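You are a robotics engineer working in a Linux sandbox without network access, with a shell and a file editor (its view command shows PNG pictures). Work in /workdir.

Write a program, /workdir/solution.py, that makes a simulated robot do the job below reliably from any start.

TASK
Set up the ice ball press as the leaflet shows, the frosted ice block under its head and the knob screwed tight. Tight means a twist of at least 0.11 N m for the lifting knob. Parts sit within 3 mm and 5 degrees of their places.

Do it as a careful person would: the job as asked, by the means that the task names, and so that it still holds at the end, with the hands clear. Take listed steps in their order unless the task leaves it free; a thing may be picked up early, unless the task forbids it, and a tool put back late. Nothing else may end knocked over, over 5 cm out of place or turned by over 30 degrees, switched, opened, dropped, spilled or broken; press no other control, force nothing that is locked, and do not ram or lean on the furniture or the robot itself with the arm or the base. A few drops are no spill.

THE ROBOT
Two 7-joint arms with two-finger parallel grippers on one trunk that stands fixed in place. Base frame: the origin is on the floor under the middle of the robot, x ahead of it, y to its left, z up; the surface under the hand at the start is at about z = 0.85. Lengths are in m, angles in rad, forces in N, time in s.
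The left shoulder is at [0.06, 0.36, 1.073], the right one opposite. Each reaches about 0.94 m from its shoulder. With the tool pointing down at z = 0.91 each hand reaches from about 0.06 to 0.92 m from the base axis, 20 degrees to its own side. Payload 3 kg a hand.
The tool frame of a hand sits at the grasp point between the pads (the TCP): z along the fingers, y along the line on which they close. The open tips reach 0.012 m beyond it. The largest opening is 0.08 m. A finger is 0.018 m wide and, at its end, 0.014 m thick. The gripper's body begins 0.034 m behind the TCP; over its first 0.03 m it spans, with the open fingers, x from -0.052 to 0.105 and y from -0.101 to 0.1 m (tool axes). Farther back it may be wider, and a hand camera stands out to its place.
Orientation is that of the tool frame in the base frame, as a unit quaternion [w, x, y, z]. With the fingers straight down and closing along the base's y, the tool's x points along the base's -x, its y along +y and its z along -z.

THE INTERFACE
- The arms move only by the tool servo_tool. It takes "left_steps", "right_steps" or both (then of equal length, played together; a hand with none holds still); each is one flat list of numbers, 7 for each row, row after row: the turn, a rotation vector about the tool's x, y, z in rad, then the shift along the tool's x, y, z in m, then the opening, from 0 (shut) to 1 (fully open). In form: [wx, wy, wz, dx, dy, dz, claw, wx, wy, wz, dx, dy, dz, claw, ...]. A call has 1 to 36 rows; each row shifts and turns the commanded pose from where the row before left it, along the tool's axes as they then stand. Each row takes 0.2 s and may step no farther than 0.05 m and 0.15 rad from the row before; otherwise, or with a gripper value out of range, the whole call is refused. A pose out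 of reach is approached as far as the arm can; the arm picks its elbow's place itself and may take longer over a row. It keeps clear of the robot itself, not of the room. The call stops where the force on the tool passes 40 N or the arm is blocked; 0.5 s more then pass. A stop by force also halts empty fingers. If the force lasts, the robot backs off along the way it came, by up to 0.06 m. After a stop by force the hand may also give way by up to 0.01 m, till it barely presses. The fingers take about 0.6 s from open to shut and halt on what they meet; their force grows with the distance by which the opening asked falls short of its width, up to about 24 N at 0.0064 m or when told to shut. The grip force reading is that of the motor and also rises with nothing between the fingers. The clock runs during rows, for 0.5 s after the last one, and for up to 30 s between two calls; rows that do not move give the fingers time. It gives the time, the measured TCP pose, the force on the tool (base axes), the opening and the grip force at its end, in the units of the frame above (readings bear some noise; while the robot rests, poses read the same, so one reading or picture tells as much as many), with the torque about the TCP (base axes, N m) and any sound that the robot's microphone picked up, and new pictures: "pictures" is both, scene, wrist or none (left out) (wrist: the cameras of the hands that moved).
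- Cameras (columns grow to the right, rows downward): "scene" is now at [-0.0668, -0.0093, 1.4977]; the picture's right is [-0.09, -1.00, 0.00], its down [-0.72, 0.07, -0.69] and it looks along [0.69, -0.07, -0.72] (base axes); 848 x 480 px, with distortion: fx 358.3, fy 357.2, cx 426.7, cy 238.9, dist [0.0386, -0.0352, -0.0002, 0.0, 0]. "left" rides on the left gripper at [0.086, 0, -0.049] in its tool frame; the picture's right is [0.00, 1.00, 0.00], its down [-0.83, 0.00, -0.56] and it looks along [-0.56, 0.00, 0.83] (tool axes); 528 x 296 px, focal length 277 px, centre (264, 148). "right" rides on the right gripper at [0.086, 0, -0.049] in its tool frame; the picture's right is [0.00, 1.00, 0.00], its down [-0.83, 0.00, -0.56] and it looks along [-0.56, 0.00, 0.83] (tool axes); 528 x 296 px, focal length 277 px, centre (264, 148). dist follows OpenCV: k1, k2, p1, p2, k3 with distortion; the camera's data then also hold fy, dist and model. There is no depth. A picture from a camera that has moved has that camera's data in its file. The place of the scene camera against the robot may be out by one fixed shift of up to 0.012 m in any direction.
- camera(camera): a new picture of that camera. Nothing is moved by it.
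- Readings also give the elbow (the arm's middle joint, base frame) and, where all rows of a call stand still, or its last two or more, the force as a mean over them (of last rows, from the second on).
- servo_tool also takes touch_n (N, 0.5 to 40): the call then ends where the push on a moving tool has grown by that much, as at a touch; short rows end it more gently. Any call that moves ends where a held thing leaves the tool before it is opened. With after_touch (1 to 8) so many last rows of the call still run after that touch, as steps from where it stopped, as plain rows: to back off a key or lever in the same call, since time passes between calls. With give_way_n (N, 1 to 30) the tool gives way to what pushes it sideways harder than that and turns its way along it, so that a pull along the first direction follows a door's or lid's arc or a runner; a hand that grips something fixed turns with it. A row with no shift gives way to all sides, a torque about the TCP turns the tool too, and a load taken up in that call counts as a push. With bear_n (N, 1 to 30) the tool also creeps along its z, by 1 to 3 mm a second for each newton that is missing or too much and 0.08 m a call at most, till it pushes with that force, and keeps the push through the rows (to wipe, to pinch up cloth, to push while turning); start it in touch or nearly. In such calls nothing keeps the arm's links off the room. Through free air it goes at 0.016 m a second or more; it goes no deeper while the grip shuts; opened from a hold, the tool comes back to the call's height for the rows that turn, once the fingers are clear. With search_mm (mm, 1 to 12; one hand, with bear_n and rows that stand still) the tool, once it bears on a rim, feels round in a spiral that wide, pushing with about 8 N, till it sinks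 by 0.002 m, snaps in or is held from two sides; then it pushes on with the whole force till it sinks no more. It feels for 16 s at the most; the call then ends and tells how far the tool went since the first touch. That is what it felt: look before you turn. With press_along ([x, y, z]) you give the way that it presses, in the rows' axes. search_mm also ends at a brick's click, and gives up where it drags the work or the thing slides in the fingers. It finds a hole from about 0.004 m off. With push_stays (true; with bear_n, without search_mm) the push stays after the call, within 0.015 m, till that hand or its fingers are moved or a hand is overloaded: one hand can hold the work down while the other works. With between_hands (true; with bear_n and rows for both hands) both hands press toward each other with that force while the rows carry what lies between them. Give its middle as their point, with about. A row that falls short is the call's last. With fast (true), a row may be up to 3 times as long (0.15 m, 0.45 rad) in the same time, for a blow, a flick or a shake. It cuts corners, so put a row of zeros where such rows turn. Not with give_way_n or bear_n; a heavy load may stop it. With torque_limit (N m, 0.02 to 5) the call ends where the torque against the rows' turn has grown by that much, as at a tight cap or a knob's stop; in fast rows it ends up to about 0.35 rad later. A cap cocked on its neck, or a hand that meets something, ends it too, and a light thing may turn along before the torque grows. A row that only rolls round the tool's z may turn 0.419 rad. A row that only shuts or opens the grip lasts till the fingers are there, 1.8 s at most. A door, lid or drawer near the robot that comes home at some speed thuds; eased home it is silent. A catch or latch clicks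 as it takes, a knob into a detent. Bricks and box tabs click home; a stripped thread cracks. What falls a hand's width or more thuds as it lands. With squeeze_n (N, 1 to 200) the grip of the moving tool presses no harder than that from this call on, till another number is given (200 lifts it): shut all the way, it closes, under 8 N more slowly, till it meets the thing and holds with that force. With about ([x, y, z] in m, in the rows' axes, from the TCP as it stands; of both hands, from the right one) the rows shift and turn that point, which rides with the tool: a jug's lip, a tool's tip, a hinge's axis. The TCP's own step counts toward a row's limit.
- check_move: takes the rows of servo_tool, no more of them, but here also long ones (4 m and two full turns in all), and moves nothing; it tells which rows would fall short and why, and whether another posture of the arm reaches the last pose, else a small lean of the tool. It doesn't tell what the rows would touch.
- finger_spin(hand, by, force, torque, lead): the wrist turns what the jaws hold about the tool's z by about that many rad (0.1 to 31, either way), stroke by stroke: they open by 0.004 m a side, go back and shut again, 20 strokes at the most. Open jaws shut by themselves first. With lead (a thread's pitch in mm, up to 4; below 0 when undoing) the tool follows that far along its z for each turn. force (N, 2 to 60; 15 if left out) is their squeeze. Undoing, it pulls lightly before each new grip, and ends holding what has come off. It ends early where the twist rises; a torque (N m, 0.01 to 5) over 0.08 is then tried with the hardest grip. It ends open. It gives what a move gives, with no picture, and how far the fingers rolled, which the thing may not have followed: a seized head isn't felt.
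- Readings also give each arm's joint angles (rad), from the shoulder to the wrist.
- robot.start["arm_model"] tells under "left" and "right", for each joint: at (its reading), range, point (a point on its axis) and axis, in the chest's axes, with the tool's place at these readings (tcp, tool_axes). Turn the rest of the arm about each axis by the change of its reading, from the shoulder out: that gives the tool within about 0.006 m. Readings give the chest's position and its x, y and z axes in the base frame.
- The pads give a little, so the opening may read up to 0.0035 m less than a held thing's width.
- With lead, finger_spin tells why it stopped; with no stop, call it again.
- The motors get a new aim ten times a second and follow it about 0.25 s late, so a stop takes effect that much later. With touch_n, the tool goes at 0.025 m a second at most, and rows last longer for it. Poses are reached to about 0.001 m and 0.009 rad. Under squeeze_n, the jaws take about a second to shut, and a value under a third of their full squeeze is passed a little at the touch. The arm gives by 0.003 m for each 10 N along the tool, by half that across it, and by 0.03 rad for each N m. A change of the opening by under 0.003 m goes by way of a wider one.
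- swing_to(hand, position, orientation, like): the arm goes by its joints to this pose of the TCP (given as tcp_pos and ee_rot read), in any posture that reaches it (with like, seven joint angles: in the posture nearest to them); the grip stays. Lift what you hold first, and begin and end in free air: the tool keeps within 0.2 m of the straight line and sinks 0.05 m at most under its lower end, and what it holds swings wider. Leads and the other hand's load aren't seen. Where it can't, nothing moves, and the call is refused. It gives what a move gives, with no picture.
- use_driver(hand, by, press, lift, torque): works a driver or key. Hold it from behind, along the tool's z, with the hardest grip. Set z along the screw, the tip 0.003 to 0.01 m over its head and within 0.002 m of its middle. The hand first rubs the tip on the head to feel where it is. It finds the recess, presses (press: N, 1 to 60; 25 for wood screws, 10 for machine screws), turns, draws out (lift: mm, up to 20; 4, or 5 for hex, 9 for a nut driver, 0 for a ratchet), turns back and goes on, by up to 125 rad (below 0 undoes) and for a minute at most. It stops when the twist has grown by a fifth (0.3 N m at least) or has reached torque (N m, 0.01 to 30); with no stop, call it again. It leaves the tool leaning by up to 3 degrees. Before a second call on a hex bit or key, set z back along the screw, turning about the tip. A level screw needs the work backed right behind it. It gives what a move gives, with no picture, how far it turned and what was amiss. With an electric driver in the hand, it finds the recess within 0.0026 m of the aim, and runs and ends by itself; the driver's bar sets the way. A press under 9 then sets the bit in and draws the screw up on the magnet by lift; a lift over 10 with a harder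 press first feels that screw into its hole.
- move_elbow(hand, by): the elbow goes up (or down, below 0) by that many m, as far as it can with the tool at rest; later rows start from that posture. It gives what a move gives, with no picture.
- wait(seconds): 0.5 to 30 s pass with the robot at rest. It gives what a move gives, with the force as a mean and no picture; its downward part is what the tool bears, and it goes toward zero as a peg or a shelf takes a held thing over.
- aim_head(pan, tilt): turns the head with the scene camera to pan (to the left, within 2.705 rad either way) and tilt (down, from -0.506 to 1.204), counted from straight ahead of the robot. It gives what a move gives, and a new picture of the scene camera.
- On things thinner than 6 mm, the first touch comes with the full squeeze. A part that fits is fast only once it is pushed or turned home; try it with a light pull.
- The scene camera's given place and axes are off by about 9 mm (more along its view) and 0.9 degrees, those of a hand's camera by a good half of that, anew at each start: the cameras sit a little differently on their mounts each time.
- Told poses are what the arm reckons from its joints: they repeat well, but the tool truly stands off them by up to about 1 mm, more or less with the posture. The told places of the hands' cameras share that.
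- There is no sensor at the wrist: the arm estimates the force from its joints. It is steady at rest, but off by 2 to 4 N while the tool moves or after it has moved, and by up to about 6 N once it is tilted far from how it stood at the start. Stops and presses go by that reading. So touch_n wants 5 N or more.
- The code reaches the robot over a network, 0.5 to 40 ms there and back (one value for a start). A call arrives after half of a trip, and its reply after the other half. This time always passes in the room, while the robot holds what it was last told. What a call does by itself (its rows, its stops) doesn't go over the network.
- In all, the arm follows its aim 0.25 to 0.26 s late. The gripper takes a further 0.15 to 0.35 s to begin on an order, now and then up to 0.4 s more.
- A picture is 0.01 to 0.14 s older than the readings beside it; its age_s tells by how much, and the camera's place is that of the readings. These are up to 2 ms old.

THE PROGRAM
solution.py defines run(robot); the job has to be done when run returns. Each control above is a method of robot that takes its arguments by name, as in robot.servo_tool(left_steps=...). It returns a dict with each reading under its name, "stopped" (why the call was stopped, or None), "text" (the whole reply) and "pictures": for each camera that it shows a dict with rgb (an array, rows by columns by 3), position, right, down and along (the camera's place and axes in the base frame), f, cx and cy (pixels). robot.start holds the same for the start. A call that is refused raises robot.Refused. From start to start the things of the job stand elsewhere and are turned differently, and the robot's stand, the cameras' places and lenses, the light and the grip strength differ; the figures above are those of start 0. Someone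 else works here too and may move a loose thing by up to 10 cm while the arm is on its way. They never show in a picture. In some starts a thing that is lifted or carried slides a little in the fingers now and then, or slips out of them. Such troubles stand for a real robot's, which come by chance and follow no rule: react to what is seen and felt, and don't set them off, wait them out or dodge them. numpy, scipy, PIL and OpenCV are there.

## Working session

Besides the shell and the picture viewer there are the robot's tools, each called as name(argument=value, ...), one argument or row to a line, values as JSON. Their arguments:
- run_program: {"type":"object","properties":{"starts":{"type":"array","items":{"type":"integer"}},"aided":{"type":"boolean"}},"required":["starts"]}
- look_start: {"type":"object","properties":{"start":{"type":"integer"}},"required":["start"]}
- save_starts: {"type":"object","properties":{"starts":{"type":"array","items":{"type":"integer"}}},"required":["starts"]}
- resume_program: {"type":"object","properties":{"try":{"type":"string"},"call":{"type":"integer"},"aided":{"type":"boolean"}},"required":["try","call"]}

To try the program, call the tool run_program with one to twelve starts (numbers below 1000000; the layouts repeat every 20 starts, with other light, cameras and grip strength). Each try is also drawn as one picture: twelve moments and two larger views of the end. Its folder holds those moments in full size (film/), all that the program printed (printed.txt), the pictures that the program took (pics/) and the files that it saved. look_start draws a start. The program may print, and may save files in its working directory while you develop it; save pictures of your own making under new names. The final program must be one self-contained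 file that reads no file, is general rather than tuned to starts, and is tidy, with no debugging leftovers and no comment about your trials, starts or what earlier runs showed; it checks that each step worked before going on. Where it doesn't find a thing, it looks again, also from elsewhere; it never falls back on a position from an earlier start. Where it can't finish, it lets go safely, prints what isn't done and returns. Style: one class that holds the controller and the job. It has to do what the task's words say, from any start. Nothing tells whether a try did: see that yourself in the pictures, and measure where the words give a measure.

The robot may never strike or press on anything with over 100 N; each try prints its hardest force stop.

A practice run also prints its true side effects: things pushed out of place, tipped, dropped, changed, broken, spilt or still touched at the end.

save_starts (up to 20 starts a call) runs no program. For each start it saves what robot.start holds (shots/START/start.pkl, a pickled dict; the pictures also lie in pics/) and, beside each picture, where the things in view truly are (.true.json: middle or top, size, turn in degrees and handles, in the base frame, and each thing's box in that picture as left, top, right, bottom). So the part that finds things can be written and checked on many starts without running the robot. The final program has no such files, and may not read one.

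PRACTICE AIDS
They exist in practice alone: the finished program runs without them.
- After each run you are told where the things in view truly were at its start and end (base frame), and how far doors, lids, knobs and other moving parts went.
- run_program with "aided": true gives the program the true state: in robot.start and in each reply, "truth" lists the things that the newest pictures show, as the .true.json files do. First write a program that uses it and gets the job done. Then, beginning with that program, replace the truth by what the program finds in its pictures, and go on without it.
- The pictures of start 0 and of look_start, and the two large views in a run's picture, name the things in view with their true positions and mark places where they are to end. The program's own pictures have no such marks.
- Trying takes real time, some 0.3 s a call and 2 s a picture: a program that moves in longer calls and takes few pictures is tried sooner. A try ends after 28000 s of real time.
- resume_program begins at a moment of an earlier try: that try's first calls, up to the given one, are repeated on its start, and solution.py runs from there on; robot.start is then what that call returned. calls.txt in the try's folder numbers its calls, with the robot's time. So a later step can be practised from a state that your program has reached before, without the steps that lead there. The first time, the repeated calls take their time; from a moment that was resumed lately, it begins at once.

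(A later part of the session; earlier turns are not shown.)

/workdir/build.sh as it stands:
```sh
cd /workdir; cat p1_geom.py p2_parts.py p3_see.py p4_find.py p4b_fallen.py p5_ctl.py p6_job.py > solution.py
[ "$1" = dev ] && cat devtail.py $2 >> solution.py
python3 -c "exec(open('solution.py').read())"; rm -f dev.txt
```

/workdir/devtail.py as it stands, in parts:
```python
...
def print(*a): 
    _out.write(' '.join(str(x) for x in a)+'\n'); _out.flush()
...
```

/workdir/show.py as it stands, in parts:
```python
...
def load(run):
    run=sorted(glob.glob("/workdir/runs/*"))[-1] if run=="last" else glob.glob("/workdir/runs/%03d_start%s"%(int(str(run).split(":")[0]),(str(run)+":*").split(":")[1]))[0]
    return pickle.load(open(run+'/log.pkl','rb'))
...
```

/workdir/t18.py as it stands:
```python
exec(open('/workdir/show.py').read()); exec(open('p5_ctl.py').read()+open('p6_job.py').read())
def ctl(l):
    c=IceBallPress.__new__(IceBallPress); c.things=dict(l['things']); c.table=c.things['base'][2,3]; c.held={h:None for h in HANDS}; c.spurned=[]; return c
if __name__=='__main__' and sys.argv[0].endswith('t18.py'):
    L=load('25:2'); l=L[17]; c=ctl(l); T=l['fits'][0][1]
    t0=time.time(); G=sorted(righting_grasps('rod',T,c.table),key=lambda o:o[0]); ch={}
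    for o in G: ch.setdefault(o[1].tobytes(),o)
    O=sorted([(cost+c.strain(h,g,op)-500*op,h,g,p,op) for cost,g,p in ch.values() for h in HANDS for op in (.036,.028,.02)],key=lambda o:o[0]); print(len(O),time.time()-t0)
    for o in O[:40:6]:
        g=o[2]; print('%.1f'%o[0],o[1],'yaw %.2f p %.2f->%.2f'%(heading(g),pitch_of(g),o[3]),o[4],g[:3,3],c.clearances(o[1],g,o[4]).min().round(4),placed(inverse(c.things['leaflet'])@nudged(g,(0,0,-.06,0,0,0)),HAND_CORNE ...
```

```bash
cd /workdir; cat > t36.py <<'E'
exec(open('/workdir/t18.py').read())
L=load('44:63'); last=None
for i in range(len(L)):
    c=[t['centre'] for t in L[i]['truth'] if t['name']=='leaflet']
    if c and c!=last: print(i,L[i]['call'],L[i]['hand'],L[i]['tag'],c); last=c
for i in range(8,17): print(i,L[i]['call'],L[i]['hand'],L[i]['tag'],[t['centre'] for t in L[i]['truth'] if t['name']=='leaflet'])
for run,i in (('44:63',24),('44:65',20),('44:65',26)):
    L=load(run); l=L[i]; print(run,i,[ (x['call'],x['tag']) for x in L[i:i+2]])
E
python3 t36.py; grep -n -B3 "met something" runs/044_start6[35]/dev.txt | cut -c1-220
```

```text
1 10 left  sight base [[0.731, 0.049, 0.983]]
14 79 left  sight base [[0.775, 0.057, 0.983]]
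8 34 right  sight base [[0.731, 0.049, 0.983]]
9 37 right  sight base [[0.731, 0.049, 0.983]]
10 40 right  sight base [[0.731, 0.049, 0.983]]
11 50 right  sight leaflet [[0.731, 0.049, 0.983]]
12 57 left  sight knob [[0.731, 0.049, 0.983]]
13 63 left  [[0.731, 0.049, 0.983]]
14 79 left  sight base [[0.775, 0.057, 0.983]]
15 86 right  sight leaflet [[0.775, 0.057, 0.983]]
16 93 left  [[0.775, 0.057, 0.983]]
44:63 24 [(166, ' examine'), (185, ' sight base')]
44:65 20 [(102, ' examine'), (123, ' sight base')]
44:65 26 [(149, ' examine'), (167, ' sight base')]
runs/044_start63/dev.txt-30-  [141 swing_to t=219.7] ['[-0.2 -0.8  0.2  2.5  0.1  1.4 -0.1]->[ 0.  -0.8  0.   2.5  0.   1.4  0. ]']
runs/044_start63/dev.txt-31-#20 r sight leaflet True 1.00 err [1.4, 1.0, -0.2] 0.0 tilt 0.0/0
runs/044_start63/dev.txt-32-#24 examine knob guess [380.5, -151.6, 871.8] -> err [-0.8, 0.0, -0.7] -8.0 tilt 67.8/66 truth [([0.384, -0.152, 0.866], 66)]
runs/044_start63/dev.txt:33:Trouble: the right hand met something on its way down
runs/044_start63/dev.txt-34-#25 l sight base True 0.97 err [-0.7, -0.5, -0.2] 0.9 tilt 0.0/0
runs/044_start63/dev.txt-35-#26 r sight leaflet True 1.00 err [1.5, 1.0, -0.2] 0.1 tilt 0.0/0
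runs/044_start63/dev.txt-36-#30 examine knob guess [380.9, -151.5, 871.8] -> err [-0.9, 0.0, -0.8] -7.8 tilt 67.9/66 truth [([0.384, -0.152, 0.866], 66)]
runs/044_start63/dev.txt:37:Trouble: the right hand met something on its way down
--
runs/044_start65/dev.txt-21-#15 l sight base True 0.97 err [-0.2, -0.4, -0.1] -0.2 tilt 0.0/0
runs/044_start65/dev.txt-22-#16 r sight leaflet True 1.00 err [-0.3, 1.7, -0.1] 0.2 tilt 0.0/0
runs/044_start65/dev.txt-23-#20 examine knob guess [504.8, -184.9, 871.9] -> err [1.0, 0.8, 0.9] 11.7 tilt 177.9/180 truth [([0.506, -0.193, 0.865], 180)]
runs/044_start65/dev.txt:24:Trouble: the right hand met something on its way down
--
runs/044_start65/dev.txt-26-#21 l sight base True 0.98 err [-0.4, -0.2, -0.1] -0.2 tilt 0.0/0
runs/044_start65/dev.txt-27-#22 r sight leaflet True 1.00 err [-0.6, 2.1, -0.1] 0.3 tilt 0.0/0
runs/044_start65/dev.txt-28-#26 examine knob guess [504.8, -184.9, 871.9] -> err [0.7, 0.9, 0.7] 13.3 tilt 178.1/180 truth [([0.506, -0.193, 0.865], 180)]
runs/044_start65/dev.txt:29:Trouble: the left hand met something on its way down
```

```bash
cd /workdir && sh build.sh && python3 - <<'E'
import ast,re,collections
s=open('solution.py').read(); t=ast.parse(s)
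words=collections.Counter(re.findall(r'[A-Za-z_]\w*',re.sub(r'""".*?"""|#.*?$','',s,flags=re.S|re.M)))
names=set()
for n in ast.walk(t):
    if isinstance(n,(ast.FunctionDef,ast.ClassDef)): names.add(n.name)
    if isinstance(n,ast.Name) and isinstance(n.ctx,ast.Store): names.add(n.id)
    if isinstance(n,ast.arg): names.add(n.arg)
print('once:',[n for n in names if words[n]<2])
for f in ast.walk(t):
    if isinstance(f,ast.FunctionDef):
        st={n.id for n in ast.walk(f) if isinstance(n,ast.Name) and isinstance(n.ctx,ast.Store)}|{a.arg for a in f.args.args}
        ld={n.id for n in ast.walk(f) if isinstance(n,ast.Name) and isinstance(n.ctx,ast.Load)}
        if st-ld-{'_','self'}: print(f.name,st-ld-{'_','self'})
print(len(s.splitlines()),'lines; long:',[(i+1,len(l)) for i,l in enumerate(s.splitlines()) if len(l)>120])
print([n.name for n in t.body if isinstance(n,ast.ClassDef)])
E
grep -n "print(\|open(\|truth" solution.py; grep -n "#" solution.py | grep -v -- "-----" | cut -c1-150; cp solution.py clean_v1.py
```

```text
once: ['__init__']
1765 lines; long: []
['IceBallPress']
1744:                print("Trouble:", trouble)
1747:        print("Not done:", "; ".join(left) or "the last check of the press")
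1756:                print("The press is set up and the knob is tight.")
1759:                print("Trouble:", trouble)
139:FAINT = 0.015            # the weakest step in brightness that counts as an edge
140:GOOD = 0.62              # the share of a thing's edges that a picture has to bear out
142:# The parts, each with its origin in the middle of its foot (m).
146:PLAY = {"holder": 0.105, "base": 0.045}      # how far a rod can lean in their holes (rad)
150:KNOB_LEAN = 1.13         # its tilt when it lies on the rims of its cap and its stem (rad)
165:# The leaflet leans back from the middle of its lower edge; its view from above is a landmark.
200:# The lean from which a part that is let go surely falls back onto its foot (rad).
203:# How far above its foot each part is gripped, how wide it is there, how far the jaws open
204:# and how hard they press while it is carried (N): light parts are not pinched needlessly.
619:    # A lone edge, whose slopes all point one way, cancels out.
803:REST = np.array([0.28, 0.35, 1.2])      # where the left hand waits; the right one opposite
804:TIGHTENING = 0.25        # N m, safely over the 0.11 that counts as tight
805:TROUBLES, REPEATS = 16, 4     # how many failed steps the job puts up with: in all, and alike
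933:        self.surface = None      # the middle of the work surface's back edge
934:        self.things = {}         # the poses of all things whose place is known
935:        self.seated = {}         # for parts that sit in the holder or the base: in which
937:        self.blocked = []        # hand poses on the way to which the arm met something, and how wide to shun them
1080:        # A steeply pitched hand would sweep the forearm round, so it turns with its fingers down.
1657:            # Stroke by stroke the hand creeps off the knob.
```

run_program(
  starts=[100,101,102,103,104,105,106,107,108,109],
)

```text
start 100: the program ran to its end; ended at 444 s after 203 calls; force stops 0; side effects: none; picture: runs/045_start100/film.png
truly, at the start (base frame, m): ice press base middle [0.567, -0.059, 0.878], turned -78.0 degrees; guide rod middle [0.563, 0.139, 0.913], turned -77.0 degrees; guide rod middle [0.621, 0.152, 0.913], turned -77.0 degrees; frosted ice block middle [0.447, 0.078, 0.872], turned -124.0 degrees; press head middle [0.629, -0.23, 0.876], turned -89.0 degrees; lifting knob middle [0.495, -0.196, 0.865], turned 86.0 degrees; rod holder middle [0.592, 0.146, 0.865], turned -77.0 degrees; kettle lid middle [0.709, -0.565, 1.125], turned to -0.0 degrees (shut 0.0, open 82.0); mug middle [0.448, -0.5, 0.957], turned -120.0 degrees; kettle middle [0.708, -0.593, 1.024], turned -90.0 degrees; leaflet middle [0.792, -0.068, 0.983], turned -86.0 degrees; kettle base middle [0.708, -0.562, 0.921], turned -90.0 degrees; kettle switch middle [0.612, -0.617, 0.948], turned to 0.0 degrees (shut 0.0, open 14.0)
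truly, at the end (base frame, m): ice press base middle [0.567, -0.059, 0.878], turned -78.0 degrees; guide rod middle [0.574, -0.094, 0.937], turned -45.0 degrees; guide rod middle [0.559, -0.023, 0.937], turned -45.0 degrees; frosted ice block middle [0.566, -0.058, 0.925], turned 171.0 degrees; press head middle [0.567, -0.059, 0.97], turned -78.0 degrees; lifting knob middle [0.567, -0.059, 1.001], turned 58.0 degrees; mug middle [0.448, -0.5, 0.957], turned -120.0 degrees
truly, parts that move: kettle lid turns from 0 (shut) to 82 (open) degrees: -0 at the start, -0 to -0 on the way, -0 at the end; kettle switch turns from 0 (shut) to 14 (open) degrees: 0 at the start, 0 to 0 on the way, 0 at the end
The press is set up and the knob is tight.

start 101: the program ran to its end; ended at 465 s after 225 calls; force stops 0; side effects: none; picture: runs/045_start101/film.png
truly, at the start (base frame, m): ice press base middle [0.602, 0.11, 0.878], turned 1.0 degrees; guide rod middle [0.527, 0.243, 0.913], turned -87.0 degrees; guide rod middle [0.587, 0.247, 0.913], turned -87.0 degrees; frosted ice block middle [0.62, -0.052, 0.872], turned 125.0 degrees; press head middle [0.616, -0.181, 0.876], turned -31.0 degrees; lifting knob middle [0.503, -0.03, 0.865], turned 33.0 degrees; rod holder middle [0.557, 0.245, 0.865], turned -87.0 degrees; mug middle [0.498, -0.4, 0.957], turned -120.0 degrees; kettle lid middle [0.759, -0.465, 1.125], turned to -0.0 degrees (shut 0.0, open 82.0); kettle middle [0.758, -0.493, 1.024], turned -90.0 degrees; kettle switch middle [0.661, -0.517, 0.948], turned to 0.0 degrees (shut 0.0, open 14.0); leaflet middle [0.849, 0.03, 0.983], turned -90.0 degrees; kettle base middle [0.758, -0.462, 0.921], turned -90.0 degrees
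truly, at the end (base frame, m): ice press base middle [0.602, 0.11, 0.878], turned 1.0 degrees; guide rod middle [0.637, 0.111, 0.937], turned -168.0 degrees; guide rod middle [0.566, 0.109, 0.937], turned -167.0 degrees; frosted ice block middle [0.601, 0.111, 0.925], turned 77.0 degrees; press head middle [0.601, 0.11, 0.97], turned 0.0 degrees; lifting knob middle [0.601, 0.11, 1.001], turned 105.0 degrees; mug middle [0.498, -0.4, 0.957], turned -120.0 degrees; rod holder middle [0.557, 0.245, 0.865], turned -87.0 degrees
truly, parts that move: kettle lid turns from 0 (shut) to 82 (open) degrees: -0 at the start, -0 to -0 on the way, -0 at the end; kettle switch turns from 0 (shut) to 14 (open) degrees: 0 at the start, 0 to 0 on the way, 0 at the end; under counter fridge door turns from 0 (shut) to 112 (open) degrees: 0 at the start, 0 to 0 on the way, 0 at the end
The press is set up and the knob is tight.

start 102: the program ran to its end; ended at 448 s after 212 calls; force stops 0; side effects: none; picture: runs/045_start102/film.png
truly, at the start (base frame, m): ice press base middle [0.571, 0.09, 0.878], turned 29.0 degrees; guide rod middle [0.54, 0.243, 0.913], turned -99.0 degrees; guide rod middle [0.6, 0.233, 0.913], turned -99.0 degrees; frosted ice block middle [0.416, 0.144, 0.872], turned -65.0 degrees; press head middle [0.575, -0.081, 0.876], turned -103.0 degrees; lifting knob middle [0.46, -0.118, 0.865], turned -74.0 degrees; leaflet middle [0.792, -0.012, 0.983], turned -90.0 degrees; mug middle [0.448, -0.4, 0.957], turned -120.0 degrees; kettle lid middle [0.709, -0.465, 1.125], turned to -0.0 degrees (shut 0.0, open 82.0); rod holder middle [0.57, 0.238, 0.865], turned -99.0 degrees; kettle middle [0.708, -0.493, 1.024],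 turned -90.0 degrees; kettle base middle [0.708, -0.462, 0.921], turned -90.0 degrees; kettle switch middle [0.612, -0.517, 0.948], turned to 0.0 degrees (shut 0.0, open 14.0)
truly, at the end (base frame, m): ice press base middle [0.571, 0.09, 0.878], turned 29.0 degrees; guide rod middle [0.603, 0.107, 0.937], turned -140.0 degrees; guide rod middle [0.54, 0.073, 0.937], turned -139.0 degrees; frosted ice block middle [0.572, 0.089, 0.925], turned -21.0 degrees; press head middle [0.572, 0.09, 0.97], turned -153.0 degrees; lifting knob middle [0.572, 0.09, 1.001], turned 13.0 degrees; mug middle [0.448, -0.4, 0.957], turned -120.0 degrees; kettle switch middle [0.612, -0.517, 0.948], turned to 0.0 degrees (shut 0.0, open 14.0)
truly, parts that move: kettle lid turns from 0 (shut) to 82 (open) degrees: -0 at the start, -0 to -0 on the way, -0 at the end; kettle switch turns from 0 (shut) to 14 (open) degrees: 0 at the start, 0 to 0 on the way, 0 at the end
The press is set up and the knob is tight.

start 103: the program ran to its end; ended at 443 s after 209 calls; force stops 0; side effects: none; picture: runs/045_start103/film.png
truly, at the start (base frame, m): ice press base middle [0.51, 0.069, 0.878], turned -121.0 degrees; guide rod middle [0.422, 0.272, 0.913], turned -87.0 degrees; guide rod middle [0.482, 0.275, 0.913], turned -87.0 degrees; frosted ice block middle [0.491, -0.116, 0.872], turned 16.0 degrees; press head middle [0.343, 0.023, 0.876], turned 61.0 degrees; lifting knob middle [0.547, 0.236, 0.865], turned -102.0 degrees; kettle lid middle [0.659, -0.415, 1.125], turned to -0.0 degrees (shut 0.0, open 82.0); rod holder middle [0.452, 0.273, 0.865], turned -87.0 degrees; kettle middle [0.658, -0.443, 1.024], turned -90.0 degrees; leaflet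 middle [0.731, 0.049, 0.983], turned -86.0 degrees; kettle base middle [0.658, -0.412, 0.921], turned -90.0 degrees; mug middle [0.398, -0.35, 0.957], turned -120.0 degrees; kettle switch middle [0.562, -0.467, 0.948], turned to 0.0 degrees (shut 0.0, open 14.0)
truly, at the end (base frame, m): ice press base middle [0.51, 0.069, 0.878], turned -121.0 degrees; guide rod middle [0.491, 0.038, 0.937], turned -109.0 degrees; guide rod middle [0.528, 0.1, 0.937], turned -110.0 degrees; frosted ice block middle [0.509, 0.068, 0.925], turned 59.0 degrees; press head middle [0.51, 0.069, 0.97], turned 58.0 degrees; lifting knob middle [0.51, 0.069, 1.001], turned -77.0 degrees; mug middle [0.398, -0.35, 0.957], turned -120.0 degrees; rod holder middle [0.452, 0.273, 0.865], turned -87.0 degrees; kettle lid middle [0.659, -0.415, 1.125], turned to -0.0 degrees (shut 0.0, open 82.0); kettle switch middle [0.562, -0.467, 0.948], turned to 0.0 degrees (shut 0.0, open 14.0); mug middle [0.438, -0.65, 0.957], turned -70.0 degrees; kettle middle [0.658, -0.443, 1.024], turned -90.0 degrees
truly, parts that move: kettle lid turns from 0 (shut) to 82 (open) degrees: -0 at the start, -0 to -0 on the way, -0 at the end; kettle switch turns from 0 (shut) to 14 (open) degrees: 0 at the start, 0 to 0 on the way, 0 at the end; under counter fridge door turns from 0 (shut) to 112 (open) degrees: 0 at the start, 0 to 0 on the way, 0 at the end
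The press is set up and the knob is tight.

start 104: the program ran to its end; ended at 488 s after 234 calls; force stops 0; side effects: none; picture: runs/045_start104/film.png
truly, at the start (base frame, m): ice press base middle [0.55, -0.07, 0.878], turned -90.0 degrees; guide rod middle [0.53, 0.137, 0.913], turned -72.0 degrees; guide rod middle [0.587, 0.155, 0.913], turned -72.0 degrees; frosted ice block middle [0.538, 0.046, 0.872], turned -92.0 degrees; press head middle [0.421, -0.09, 0.876], turned 27.0 degrees; lifting knob middle [0.456, 0.072, 0.865], turned 15.0 degrees; rod holder middle [0.559, 0.146, 0.865], turned -72.0 degrees; mug middle [0.448, -0.5, 0.957], turned -120.0 degrees; leaflet middle [0.799, -0.07, 0.983], turned -90.0 degrees; kettle lid middle [0.709, -0.565, 1.125], turned to -0.0 degrees (shut 0.0, open 82.0)
truly, at the end (base frame, m): ice press base middle [0.55, -0.07, 0.878], turned -90.0 degrees; guide rod middle [0.55, -0.106, 0.937], turned -57.0 degrees; guide rod middle [0.55, -0.034, 0.937], turned -57.0 degrees; frosted ice block middle [0.55, -0.07, 0.925], turned -107.0 degrees; press head middle [0.55, -0.07, 0.97], turned 90.0 degrees; lifting knob middle [0.55, -0.07, 1.001], turned 16.0 degrees; mug middle [0.448, -0.5, 0.957], turned -120.0 degrees
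truly, parts that move: kettle lid turns from 0 (shut) to 82 (open) degrees: -0 at the start, -0 to -0 on the way, -0 at the end; kettle switch turns from 0 (shut) to 14 (open) degrees: 0 at the start, 0 to 0 on the way, 0 at the end; under counter fridge door turns from 0 (shut) to 112 (open) degrees: 0 at the start, 0 to 0 on the way, 0 at the end
The press is set up and the knob is tight.

start 105: the program ran to its end; ended at 487 s after 234 calls; force stops 0; side effects: none; picture: runs/045_start105/film.png
truly, at the start (base frame, m): ice press base middle [0.464, 0.013, 0.878], turned 90.0 degrees; guide rod middle [0.482, 0.162, 0.913], turned -59.0 degrees; guide rod middle [0.533, 0.193, 0.913], turned -59.0 degrees; frosted ice block middle [0.606, -0.077, 0.872], turned -178.0 degrees; press head middle [0.559, -0.199, 0.876], turned -122.0 degrees; lifting knob middle [0.45, -0.196, 0.865], turned 138.0 degrees; kettle lid middle [0.709, -0.515, 1.125], turned to -0.0 degrees (shut 0.0, open 82.0); mug middle [0.448, -0.45, 0.957], turned -120.0 degrees; rod holder middle [0.507, 0.177, 0.865], turned -59.0 degrees; leaflet middle [0.778, 0.016, 0.983], turned -83.0 degrees; kettle middle [0.708, -0.543, 1.024], turned -90.0 degrees; kettle base middle [0.708, -0.512, 0.921], turned -90.0 degrees; kettle switch middle [0.611, -0.567, 0.948], turned to 0.0 degrees (shut 0.0, open 14.0)
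truly, at the end (base frame, m): ice press base middle [0.464, 0.013, 0.878], turned 90.0 degrees; guide rod middle [0.464, -0.023, 0.937], turned -34.0 degrees; guide rod middle [0.464, 0.049, 0.937], turned -34.0 degrees; frosted ice block middle [0.465, 0.012, 0.925], turned -100.0 degrees; press head middle [0.464, 0.013, 0.97], turned -90.0 degrees; lifting knob middle [0.464, 0.013, 1.001], turned 102.0 degrees; mug middle [0.448, -0.45, 0.957], turned -120.0 degrees; rod holder middle [0.507, 0.177, 0.865], turned -59.0 degrees
truly, parts that move: kettle lid turns from 0 (shut) to 82 (open) degrees: -0 at the start, -0 to -0 on the way, -0 at the end; kettle switch turns from 0 (shut) to 14 (open) degrees: 0 at the start, 0 to 0 on the way, 0 at the end
The press is set up and the knob is tight.

start 106: the program ran to its end; ended at 782 s after 447 calls; force stops 0; side effects: none; picture: runs/045_start106/film.png
truly, at the start (base frame, m): ice press base middle [0.518, -0.084, 0.878], turned -22.0 degrees; guide rod middle [0.596, 0.158, 0.913], turned -87.0 degrees; guide rod middle [0.656, 0.162, 0.913], turned -87.0 degrees; frosted ice block middle [0.462, 0.12, 0.872], turned -97.0 degrees; press head middle [0.535, -0.265, 0.876], turned 152.0 degrees; lifting knob middle [0.569, 0.057, 0.865], turned -119.0 degrees; rod holder middle [0.626, 0.16, 0.865], turned -87.0 degrees; kettle lid middle [0.709, -0.565, 1.125], turned to -0.0 degrees (shut 0.0, open 82.0); mug middle [0.448, -0.5, 0.957], turned -120.0 degrees; leaflet middle [0.768, -0.104, 0.983], turned -85.0 degrees; kettle middle [0.708, -0.593, 1.024], turned -90.0 degrees; kettle switch middle [0.611, -0.617, 0.948], turned to 0.0 degrees (shut 0.0, open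 14.0); kettle base middle [0.708, -0.562, 0.921], turned -90.0 degrees
truly, at the end (base frame, m): ice press base middle [0.518, -0.084, 0.878], turned -22.0 degrees; guide rod middle [0.551, -0.097, 0.937], turned 169.0 degrees; guide rod middle [0.484, -0.071, 0.937], turned 169.0 degrees; frosted ice block middle [0.518, -0.084, 0.925], turned -108.0 degrees; press head middle [0.517, -0.084, 0.97], turned 158.0 degrees; lifting knob middle [0.517, -0.084, 1.001], turned -129.0 degrees; mug middle [0.448, -0.5, 0.957], turned -120.0 degrees
truly, parts that move: kettle lid turns from 0 (shut) to 82 (open) degrees: -0 at the start, -0 to -0 on the way, -0 at the end; kettle switch turns from 0 (shut) to 14 (open) degrees: 0 at the start, 0 to 0 on the way, 0 at the end
Trouble: the ice is no longer between the fingers
Trouble: the knob slipped out of the fingers
Trouble: the knob slipped out of the fingers
The press is set up and the knob is tight.

start 107: the program ran to its end; ended at 521 s after 260 calls; force stops 0; side effects: none; picture: runs/045_start107/film.png
truly, at the start (base frame, m): ice press base middle [0.514, 0.076, 0.878], turned 148.0 degrees; guide rod middle [0.478, 0.245, 0.913], turned -96.0 degrees; guide rod middle [0.538, 0.239, 0.913], turned -96.0 degrees; frosted ice block middle [0.402, 0.224, 0.872], turned 168.0 degrees; press head middle [0.511, -0.16, 0.876], turned -118.0 degrees; lifting knob middle [0.582, -0.06, 0.865], turned 142.0 degrees; rod holder middle [0.508, 0.242, 0.865], turned -96.0 degrees; mug middle [0.398, -0.4, 0.957], turned -120.0 degrees; kettle lid middle [0.659, -0.465, 1.125], turned to -0.0 degrees (shut 0.0, open 82.0); leaflet middle [0.749, 0.03, 0.983], turned -90.0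 degrees; kettle middle [0.658, -0.493, 1.024], turned -90.0 degrees; kettle base middle [0.658, -0.462, 0.921], turned -90.0 degrees; kettle switch middle [0.561, -0.517, 0.948], turned to 0.0 degrees (shut 0.0, open 14.0)
truly, at the end (base frame, m): ice press base middle [0.514, 0.076, 0.878], turned 148.0 degrees; guide rod middle [0.483, 0.096, 0.937], turned 159.0 degrees; guide rod middle [0.543, 0.056, 0.937], turned 159.0 degrees; frosted ice block middle [0.513, 0.076, 0.925], turned 146.0 degrees; press head middle [0.513, 0.076, 0.97], turned -35.0 degrees; lifting knob middle [0.513, 0.076, 1.001], turned -140.0 degrees; mug middle [0.398, -0.4, 0.957], turned -120.0 degrees; kettle lid middle [0.659, -0.465, 1.125], turned to -0.0 degrees (shut 0.0, open 82.0); kettle switch middle [0.561, -0.517, 0.948], turned to 0.0 degrees (shut 0.0, open 14.0); rod holder middle [0.508, 0.242, 0.865], turned -96.0 degrees; mug middle [0.438, -0.7, 0.957], turned -70.0 degrees
truly, parts that move: kettle lid turns from 0 (shut) to 82 (open) degrees: -0 at the start, -0 to -0 on the way, -0 at the end; kettle switch turns from 0 (shut) to 14 (open) degrees: 0 at the start, 0 to 0 on the way, 0 at the end
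Trouble: the left hand met something on its way down
The press is set up and the knob is tight.

start 108: the program ran to its end; ended at 476 s after 235 calls; force stops 0; side effects: none; picture: runs/045_start108/film.png
truly, at the start (base frame, m): ice press base middle [0.567, 0.002, 0.878], turned -177.0 degrees; guide rod middle [0.466, 0.221, 0.913], turned -92.0 degrees; guide rod middle [0.526, 0.218, 0.913], turned -92.0 degrees; frosted ice block middle [0.494, 0.143, 0.872], turned -50.0 degrees; press head middle [0.409, 0.007, 0.876], turned 127.0 degrees; lifting knob middle [0.511, -0.109, 0.865], turned 26.0 degrees; rod holder middle [0.496, 0.219, 0.865], turned -92.0 degrees; mug middle [0.448, -0.35, 0.957], turned -120.0 degrees; kettle lid middle [0.709, -0.415, 1.125], turned to -0.0 degrees (shut 0.0, open 82.0); kettle middle [0.708, -0.443, 1.024], turned -90.0 degrees; kettle switch middle [0.611, -0.467, 0.948], turned to 0.0 degrees (shut 0.0, open 14.0); kettle base middle [0.708, -0.412, 0.921], turned -90.0 degrees; leaflet middle [0.796, 0.06, 0.983], turned -90.0 degrees
truly, at the end (base frame, m): ice press base middle [0.567, 0.002, 0.878], turned -177.0 degrees; guide rod middle [0.602, 0.004, 0.937], turned -166.0 degrees; guide rod middle [0.53, 0.0, 0.937], turned -165.0 degrees; frosted ice block middle [0.567, 0.003, 0.925], turned 12.0 degrees; press head middle [0.566, 0.003, 0.97], turned -176.0 degrees; lifting knob middle [0.566, 0.003, 1.001], turned 49.0 degrees; mug middle [0.448, -0.35, 0.957], turned -120.0 degrees; rod holder middle [0.496, 0.219, 0.865], turned -92.0 degrees; kettle switch middle [0.611, -0.467, 0.948], turned to 0.0 degrees (shut 0.0, open 14.0); mug middle [0.488, -0.65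, 0.957], turned -70.0 degrees; kettle lid middle [0.709, -0.415, 1.125], turned to -0.0 degrees (shut 0.0, open 82.0)
truly, parts that move: kettle lid turns from 0 (shut) to 82 (open) degrees: -0 at the start, -0 to -0 on the way, -0 at the end; kettle switch turns from 0 (shut) to 14 (open) degrees: 0 at the start, 0 to 0 on the way, 0 at the end
The press is set up and the knob is tight.

start 109: the program ran to its end; ended at 451 s after 218 calls; force stops 0; side effects: none; picture: runs/045_start109/film.png
truly, at the start (base frame, m): ice press base middle [0.516, 0.06, 0.878], turned 83.0 degrees; guide rod middle [0.437, 0.225, 0.913], turned -75.0 degrees; guide rod middle [0.495, 0.241, 0.913], turned -75.0 degrees; frosted ice block middle [0.398, 0.046, 0.872], turned -107.0 degrees; press head middle [0.507, -0.117, 0.876], turned -57.0 degrees; lifting knob middle [0.404, -0.067, 0.865], turned 169.0 degrees; rod holder middle [0.466, 0.233, 0.865], turned -75.0 degrees; mug middle [0.398, -0.4, 0.957], turned -120.0 degrees; kettle lid middle [0.659, -0.465, 1.125], turned to -0.0 degrees (shut 0.0, open 82.0); leaflet middle [0.715, 0.026, 0.983], turned -91.0 degrees; kettle middle [0.658, -0.493, 1.024], turned -90.0 degrees; kettle base middle [0.658, -0.462, 0.921], turned -90.0 degrees; kettle switch middle [0.561, -0.517, 0.948], turned to 0.0 degrees (shut 0.0, open 14.0)
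truly, at the end (base frame, m): ice press base middle [0.516, 0.06, 0.878], turned 83.0 degrees; guide rod middle [0.512, 0.024, 0.937], turned -64.0 degrees; guide rod middle [0.521, 0.096, 0.937], turned -64.0 degrees; frosted ice block middle [0.516, 0.06, 0.925], turned 167.0 degrees; press head middle [0.516, 0.06, 0.97], turned -99.0 degrees; lifting knob middle [0.516, 0.059, 1.001], turned 154.0 degrees; mug middle [0.398, -0.4, 0.957], turned -120.0 degrees; rod holder middle [0.466, 0.233, 0.865], turned -75.0 degrees; kettle lid middle [0.659, -0.465, 1.125], turned to -0.0 degrees (shut 0.0, open 82.0); kettle switch middle [0.561, -0.517, 0.948], turned to 0.0 degrees (shut 0.0, open 14.0); mug middle [0.438, -0.7, 0.957], turned -70.0 degrees
truly, parts that move: kettle lid turns from 0 (shut) to 82 (open) degrees: -0 at the start, -0 to -0 on the way, -0 at the end; kettle switch turns from 0 (shut) to 14 (open) degrees: 0 at the start, 0 to 0 on the way, 0 at the end
The press is set up and the knob is tight.
```

```bash
cd /workdir; cmp solution.py clean_v1.py && echo same; ls runs/045_start107/pics | tr '\n' ' '; echo; ls runs/045_start106/pics | tr '\n' ' '
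```

```text
same
000_left.json 000_left.png 000_right.json 000_right.png 000_scene.json 000_scene.png 008_scene.json 008_scene.png 011_left.json 011_left.png 015_left.json 015_left.png 019_left.json 019_left.png 022_left.json 022_left.png 026_left.json 026_left.png 034_right.json 034_right.png 038_right.json 038_right.png 041_right.json 041_right.png 045_right.json 045_right.png 049_right.json 049_right.png 061_right.json 061_right.png 069_left.json 069_left.png 073_left.json 073_left.png 078_left.json 078_left.png 087_left.json 087_left.png 099_left.json 099_left.png 105_left.json 105_left.png 117_left.json 117_left.png 126_left.json 126_left.png 141_left.json 141_left.png 147_left.json 147_left.png 152_left.json 152_left.png 165_left.json 165_left.png 171_left.json 171_left.png 178_left.json 178_left.png 181_left.json 181_left.png 189_left.json 189_left.png 201_left.json 201_left.png 208_left.json 208_left.png 212_left.json 212_left.png 224_left.json 224_left.png 230_left.json 230_left.png 239_left.json 239_left.png 247_right.json 247_right.png 251_right.json 251_right.png 259_right.json 259_right.png 266_right.json 266_right.png 290_right.json 290_right.png 297_left.json 297_left.png 
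000_left.json 000_left.png 000_right.json 000_right.png 000_scene.json 000_scene.png 007_scene.json 007_scene.png 011_left.json 011_left.png 014_left.json 014_left.png 018_left.json 018_left.png 021_left.json 021_left.png 025_left.json 025_left.png 033_right.json 033_right.png 037_right.json 037_right.png 040_right.json 040_right.png 044_right.json 044_right.png 048_right.json 048_right.png 054_right.json 054_right.png 063_left.json 063_left.png 067_left.json 067_left.png 078_left.json 078_left.png 086_left.json 086_left.png 099_left.json 099_left.png 105_left.json 105_left.png 118_left.json 118_left.png 125_left.json 125_left.png 139_left.json 139_left.png 145_left.json 145_left.png 151_left.json 151_left.png 163_right.json 163_right.png 171_left.json 171_left.png 178_left.json 178_left.png 182_left.json 182_left.png 189_left.json 189_left.png 206_left.json 206_left.png 214_right.json 214_right.png 226_right.json 226_right.png 233_right.json 233_right.png 249_right.json 249_right.png 256_left.json 256_left.png 268_left.json 268_left.png 284_right.json 284_right.png 290_right.json 290_right.png 297_left.json 297_left.png 305_right.json 305_right.png 312_left.json 312_left.png 316_left.json 316_left.png 325_right.json 325_right.png 337_right.json 337_right.png 348_right.json 348_right.png 354_right.json 354_right.png 362_left.json 362_left.png 369_right.json 369_right.png 377_left.json 377_left.png 381_left.json 381_left.png 410_right.json 410_right.png 416_right.json 416_right.png 421_right.json 421_right.png 426_right.json 426_right.png 430_right.json 430_right.png 460_right.json 460_right.png 465_right.json 465_right.png 471_right.json 471_right.png 490_right.json 490_right.png 495_right.json 495_right.png 
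```

View /workdir/runs/045_start107/film.png

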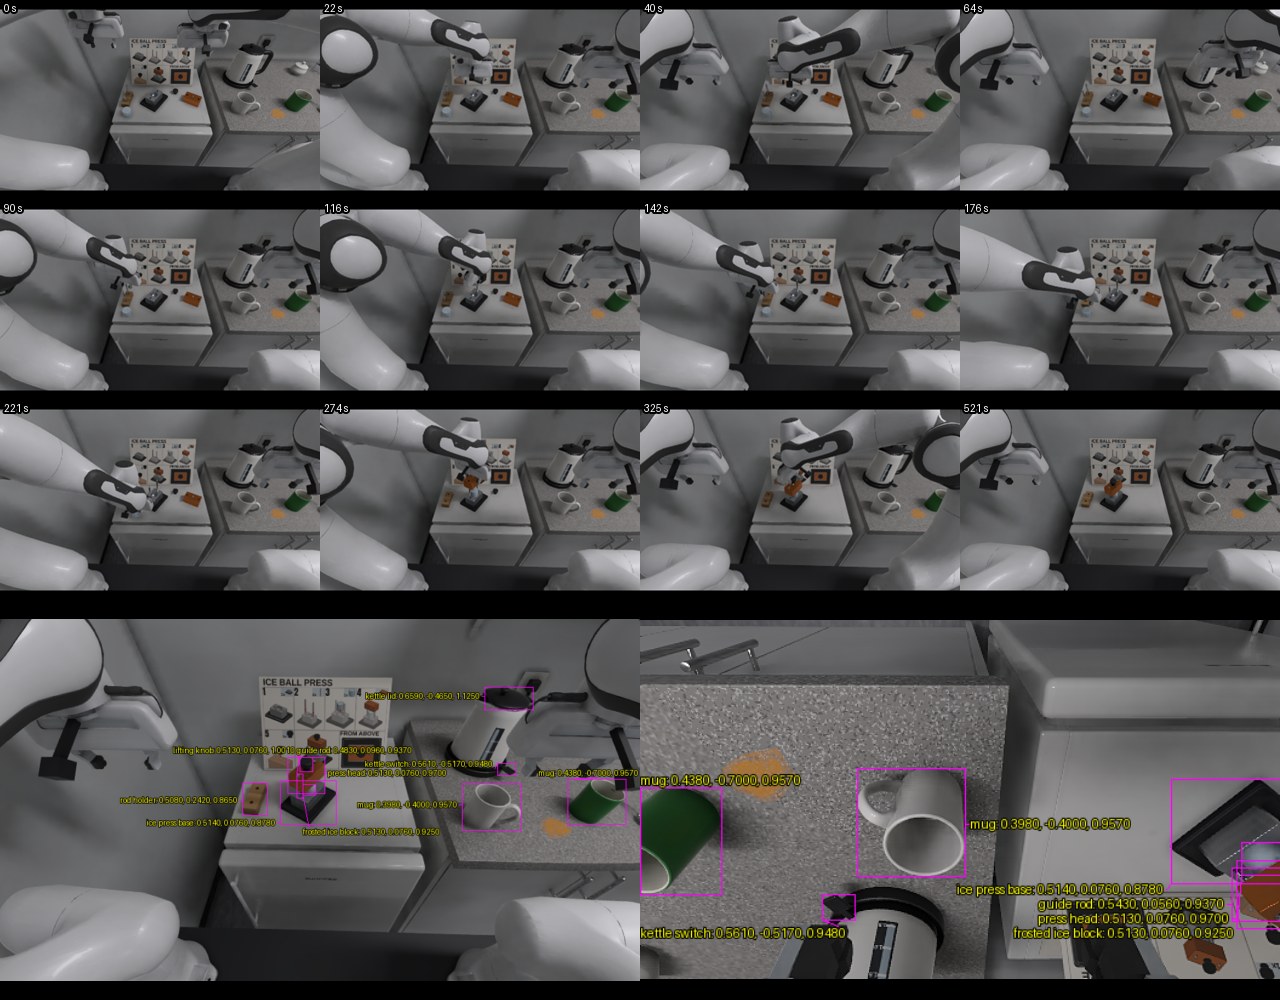

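```bash
cd /workdir && python3 - <<'E'
import cv2,numpy as np
fs=['045_start107/pics/%s_left.png'%n for n in ('147','152','165','171','178','181')]+['045_start106/pics/%s.png'%n for n in ('145_left','151_left','171_left')]
ims=[]
for f in fs:
    im=cv2.imread('runs/'+f); cv2.putText(im,f[9:12]+' '+f.split('/')[-1],(3,14),0,.5,(0,255,255)); ims.append(im)
cv2.imwrite('v/b.png',np.vstack([np.hstack(ims[i:i+3]) for i in (0,3,6)]))
E
```

```text
(no output)
```

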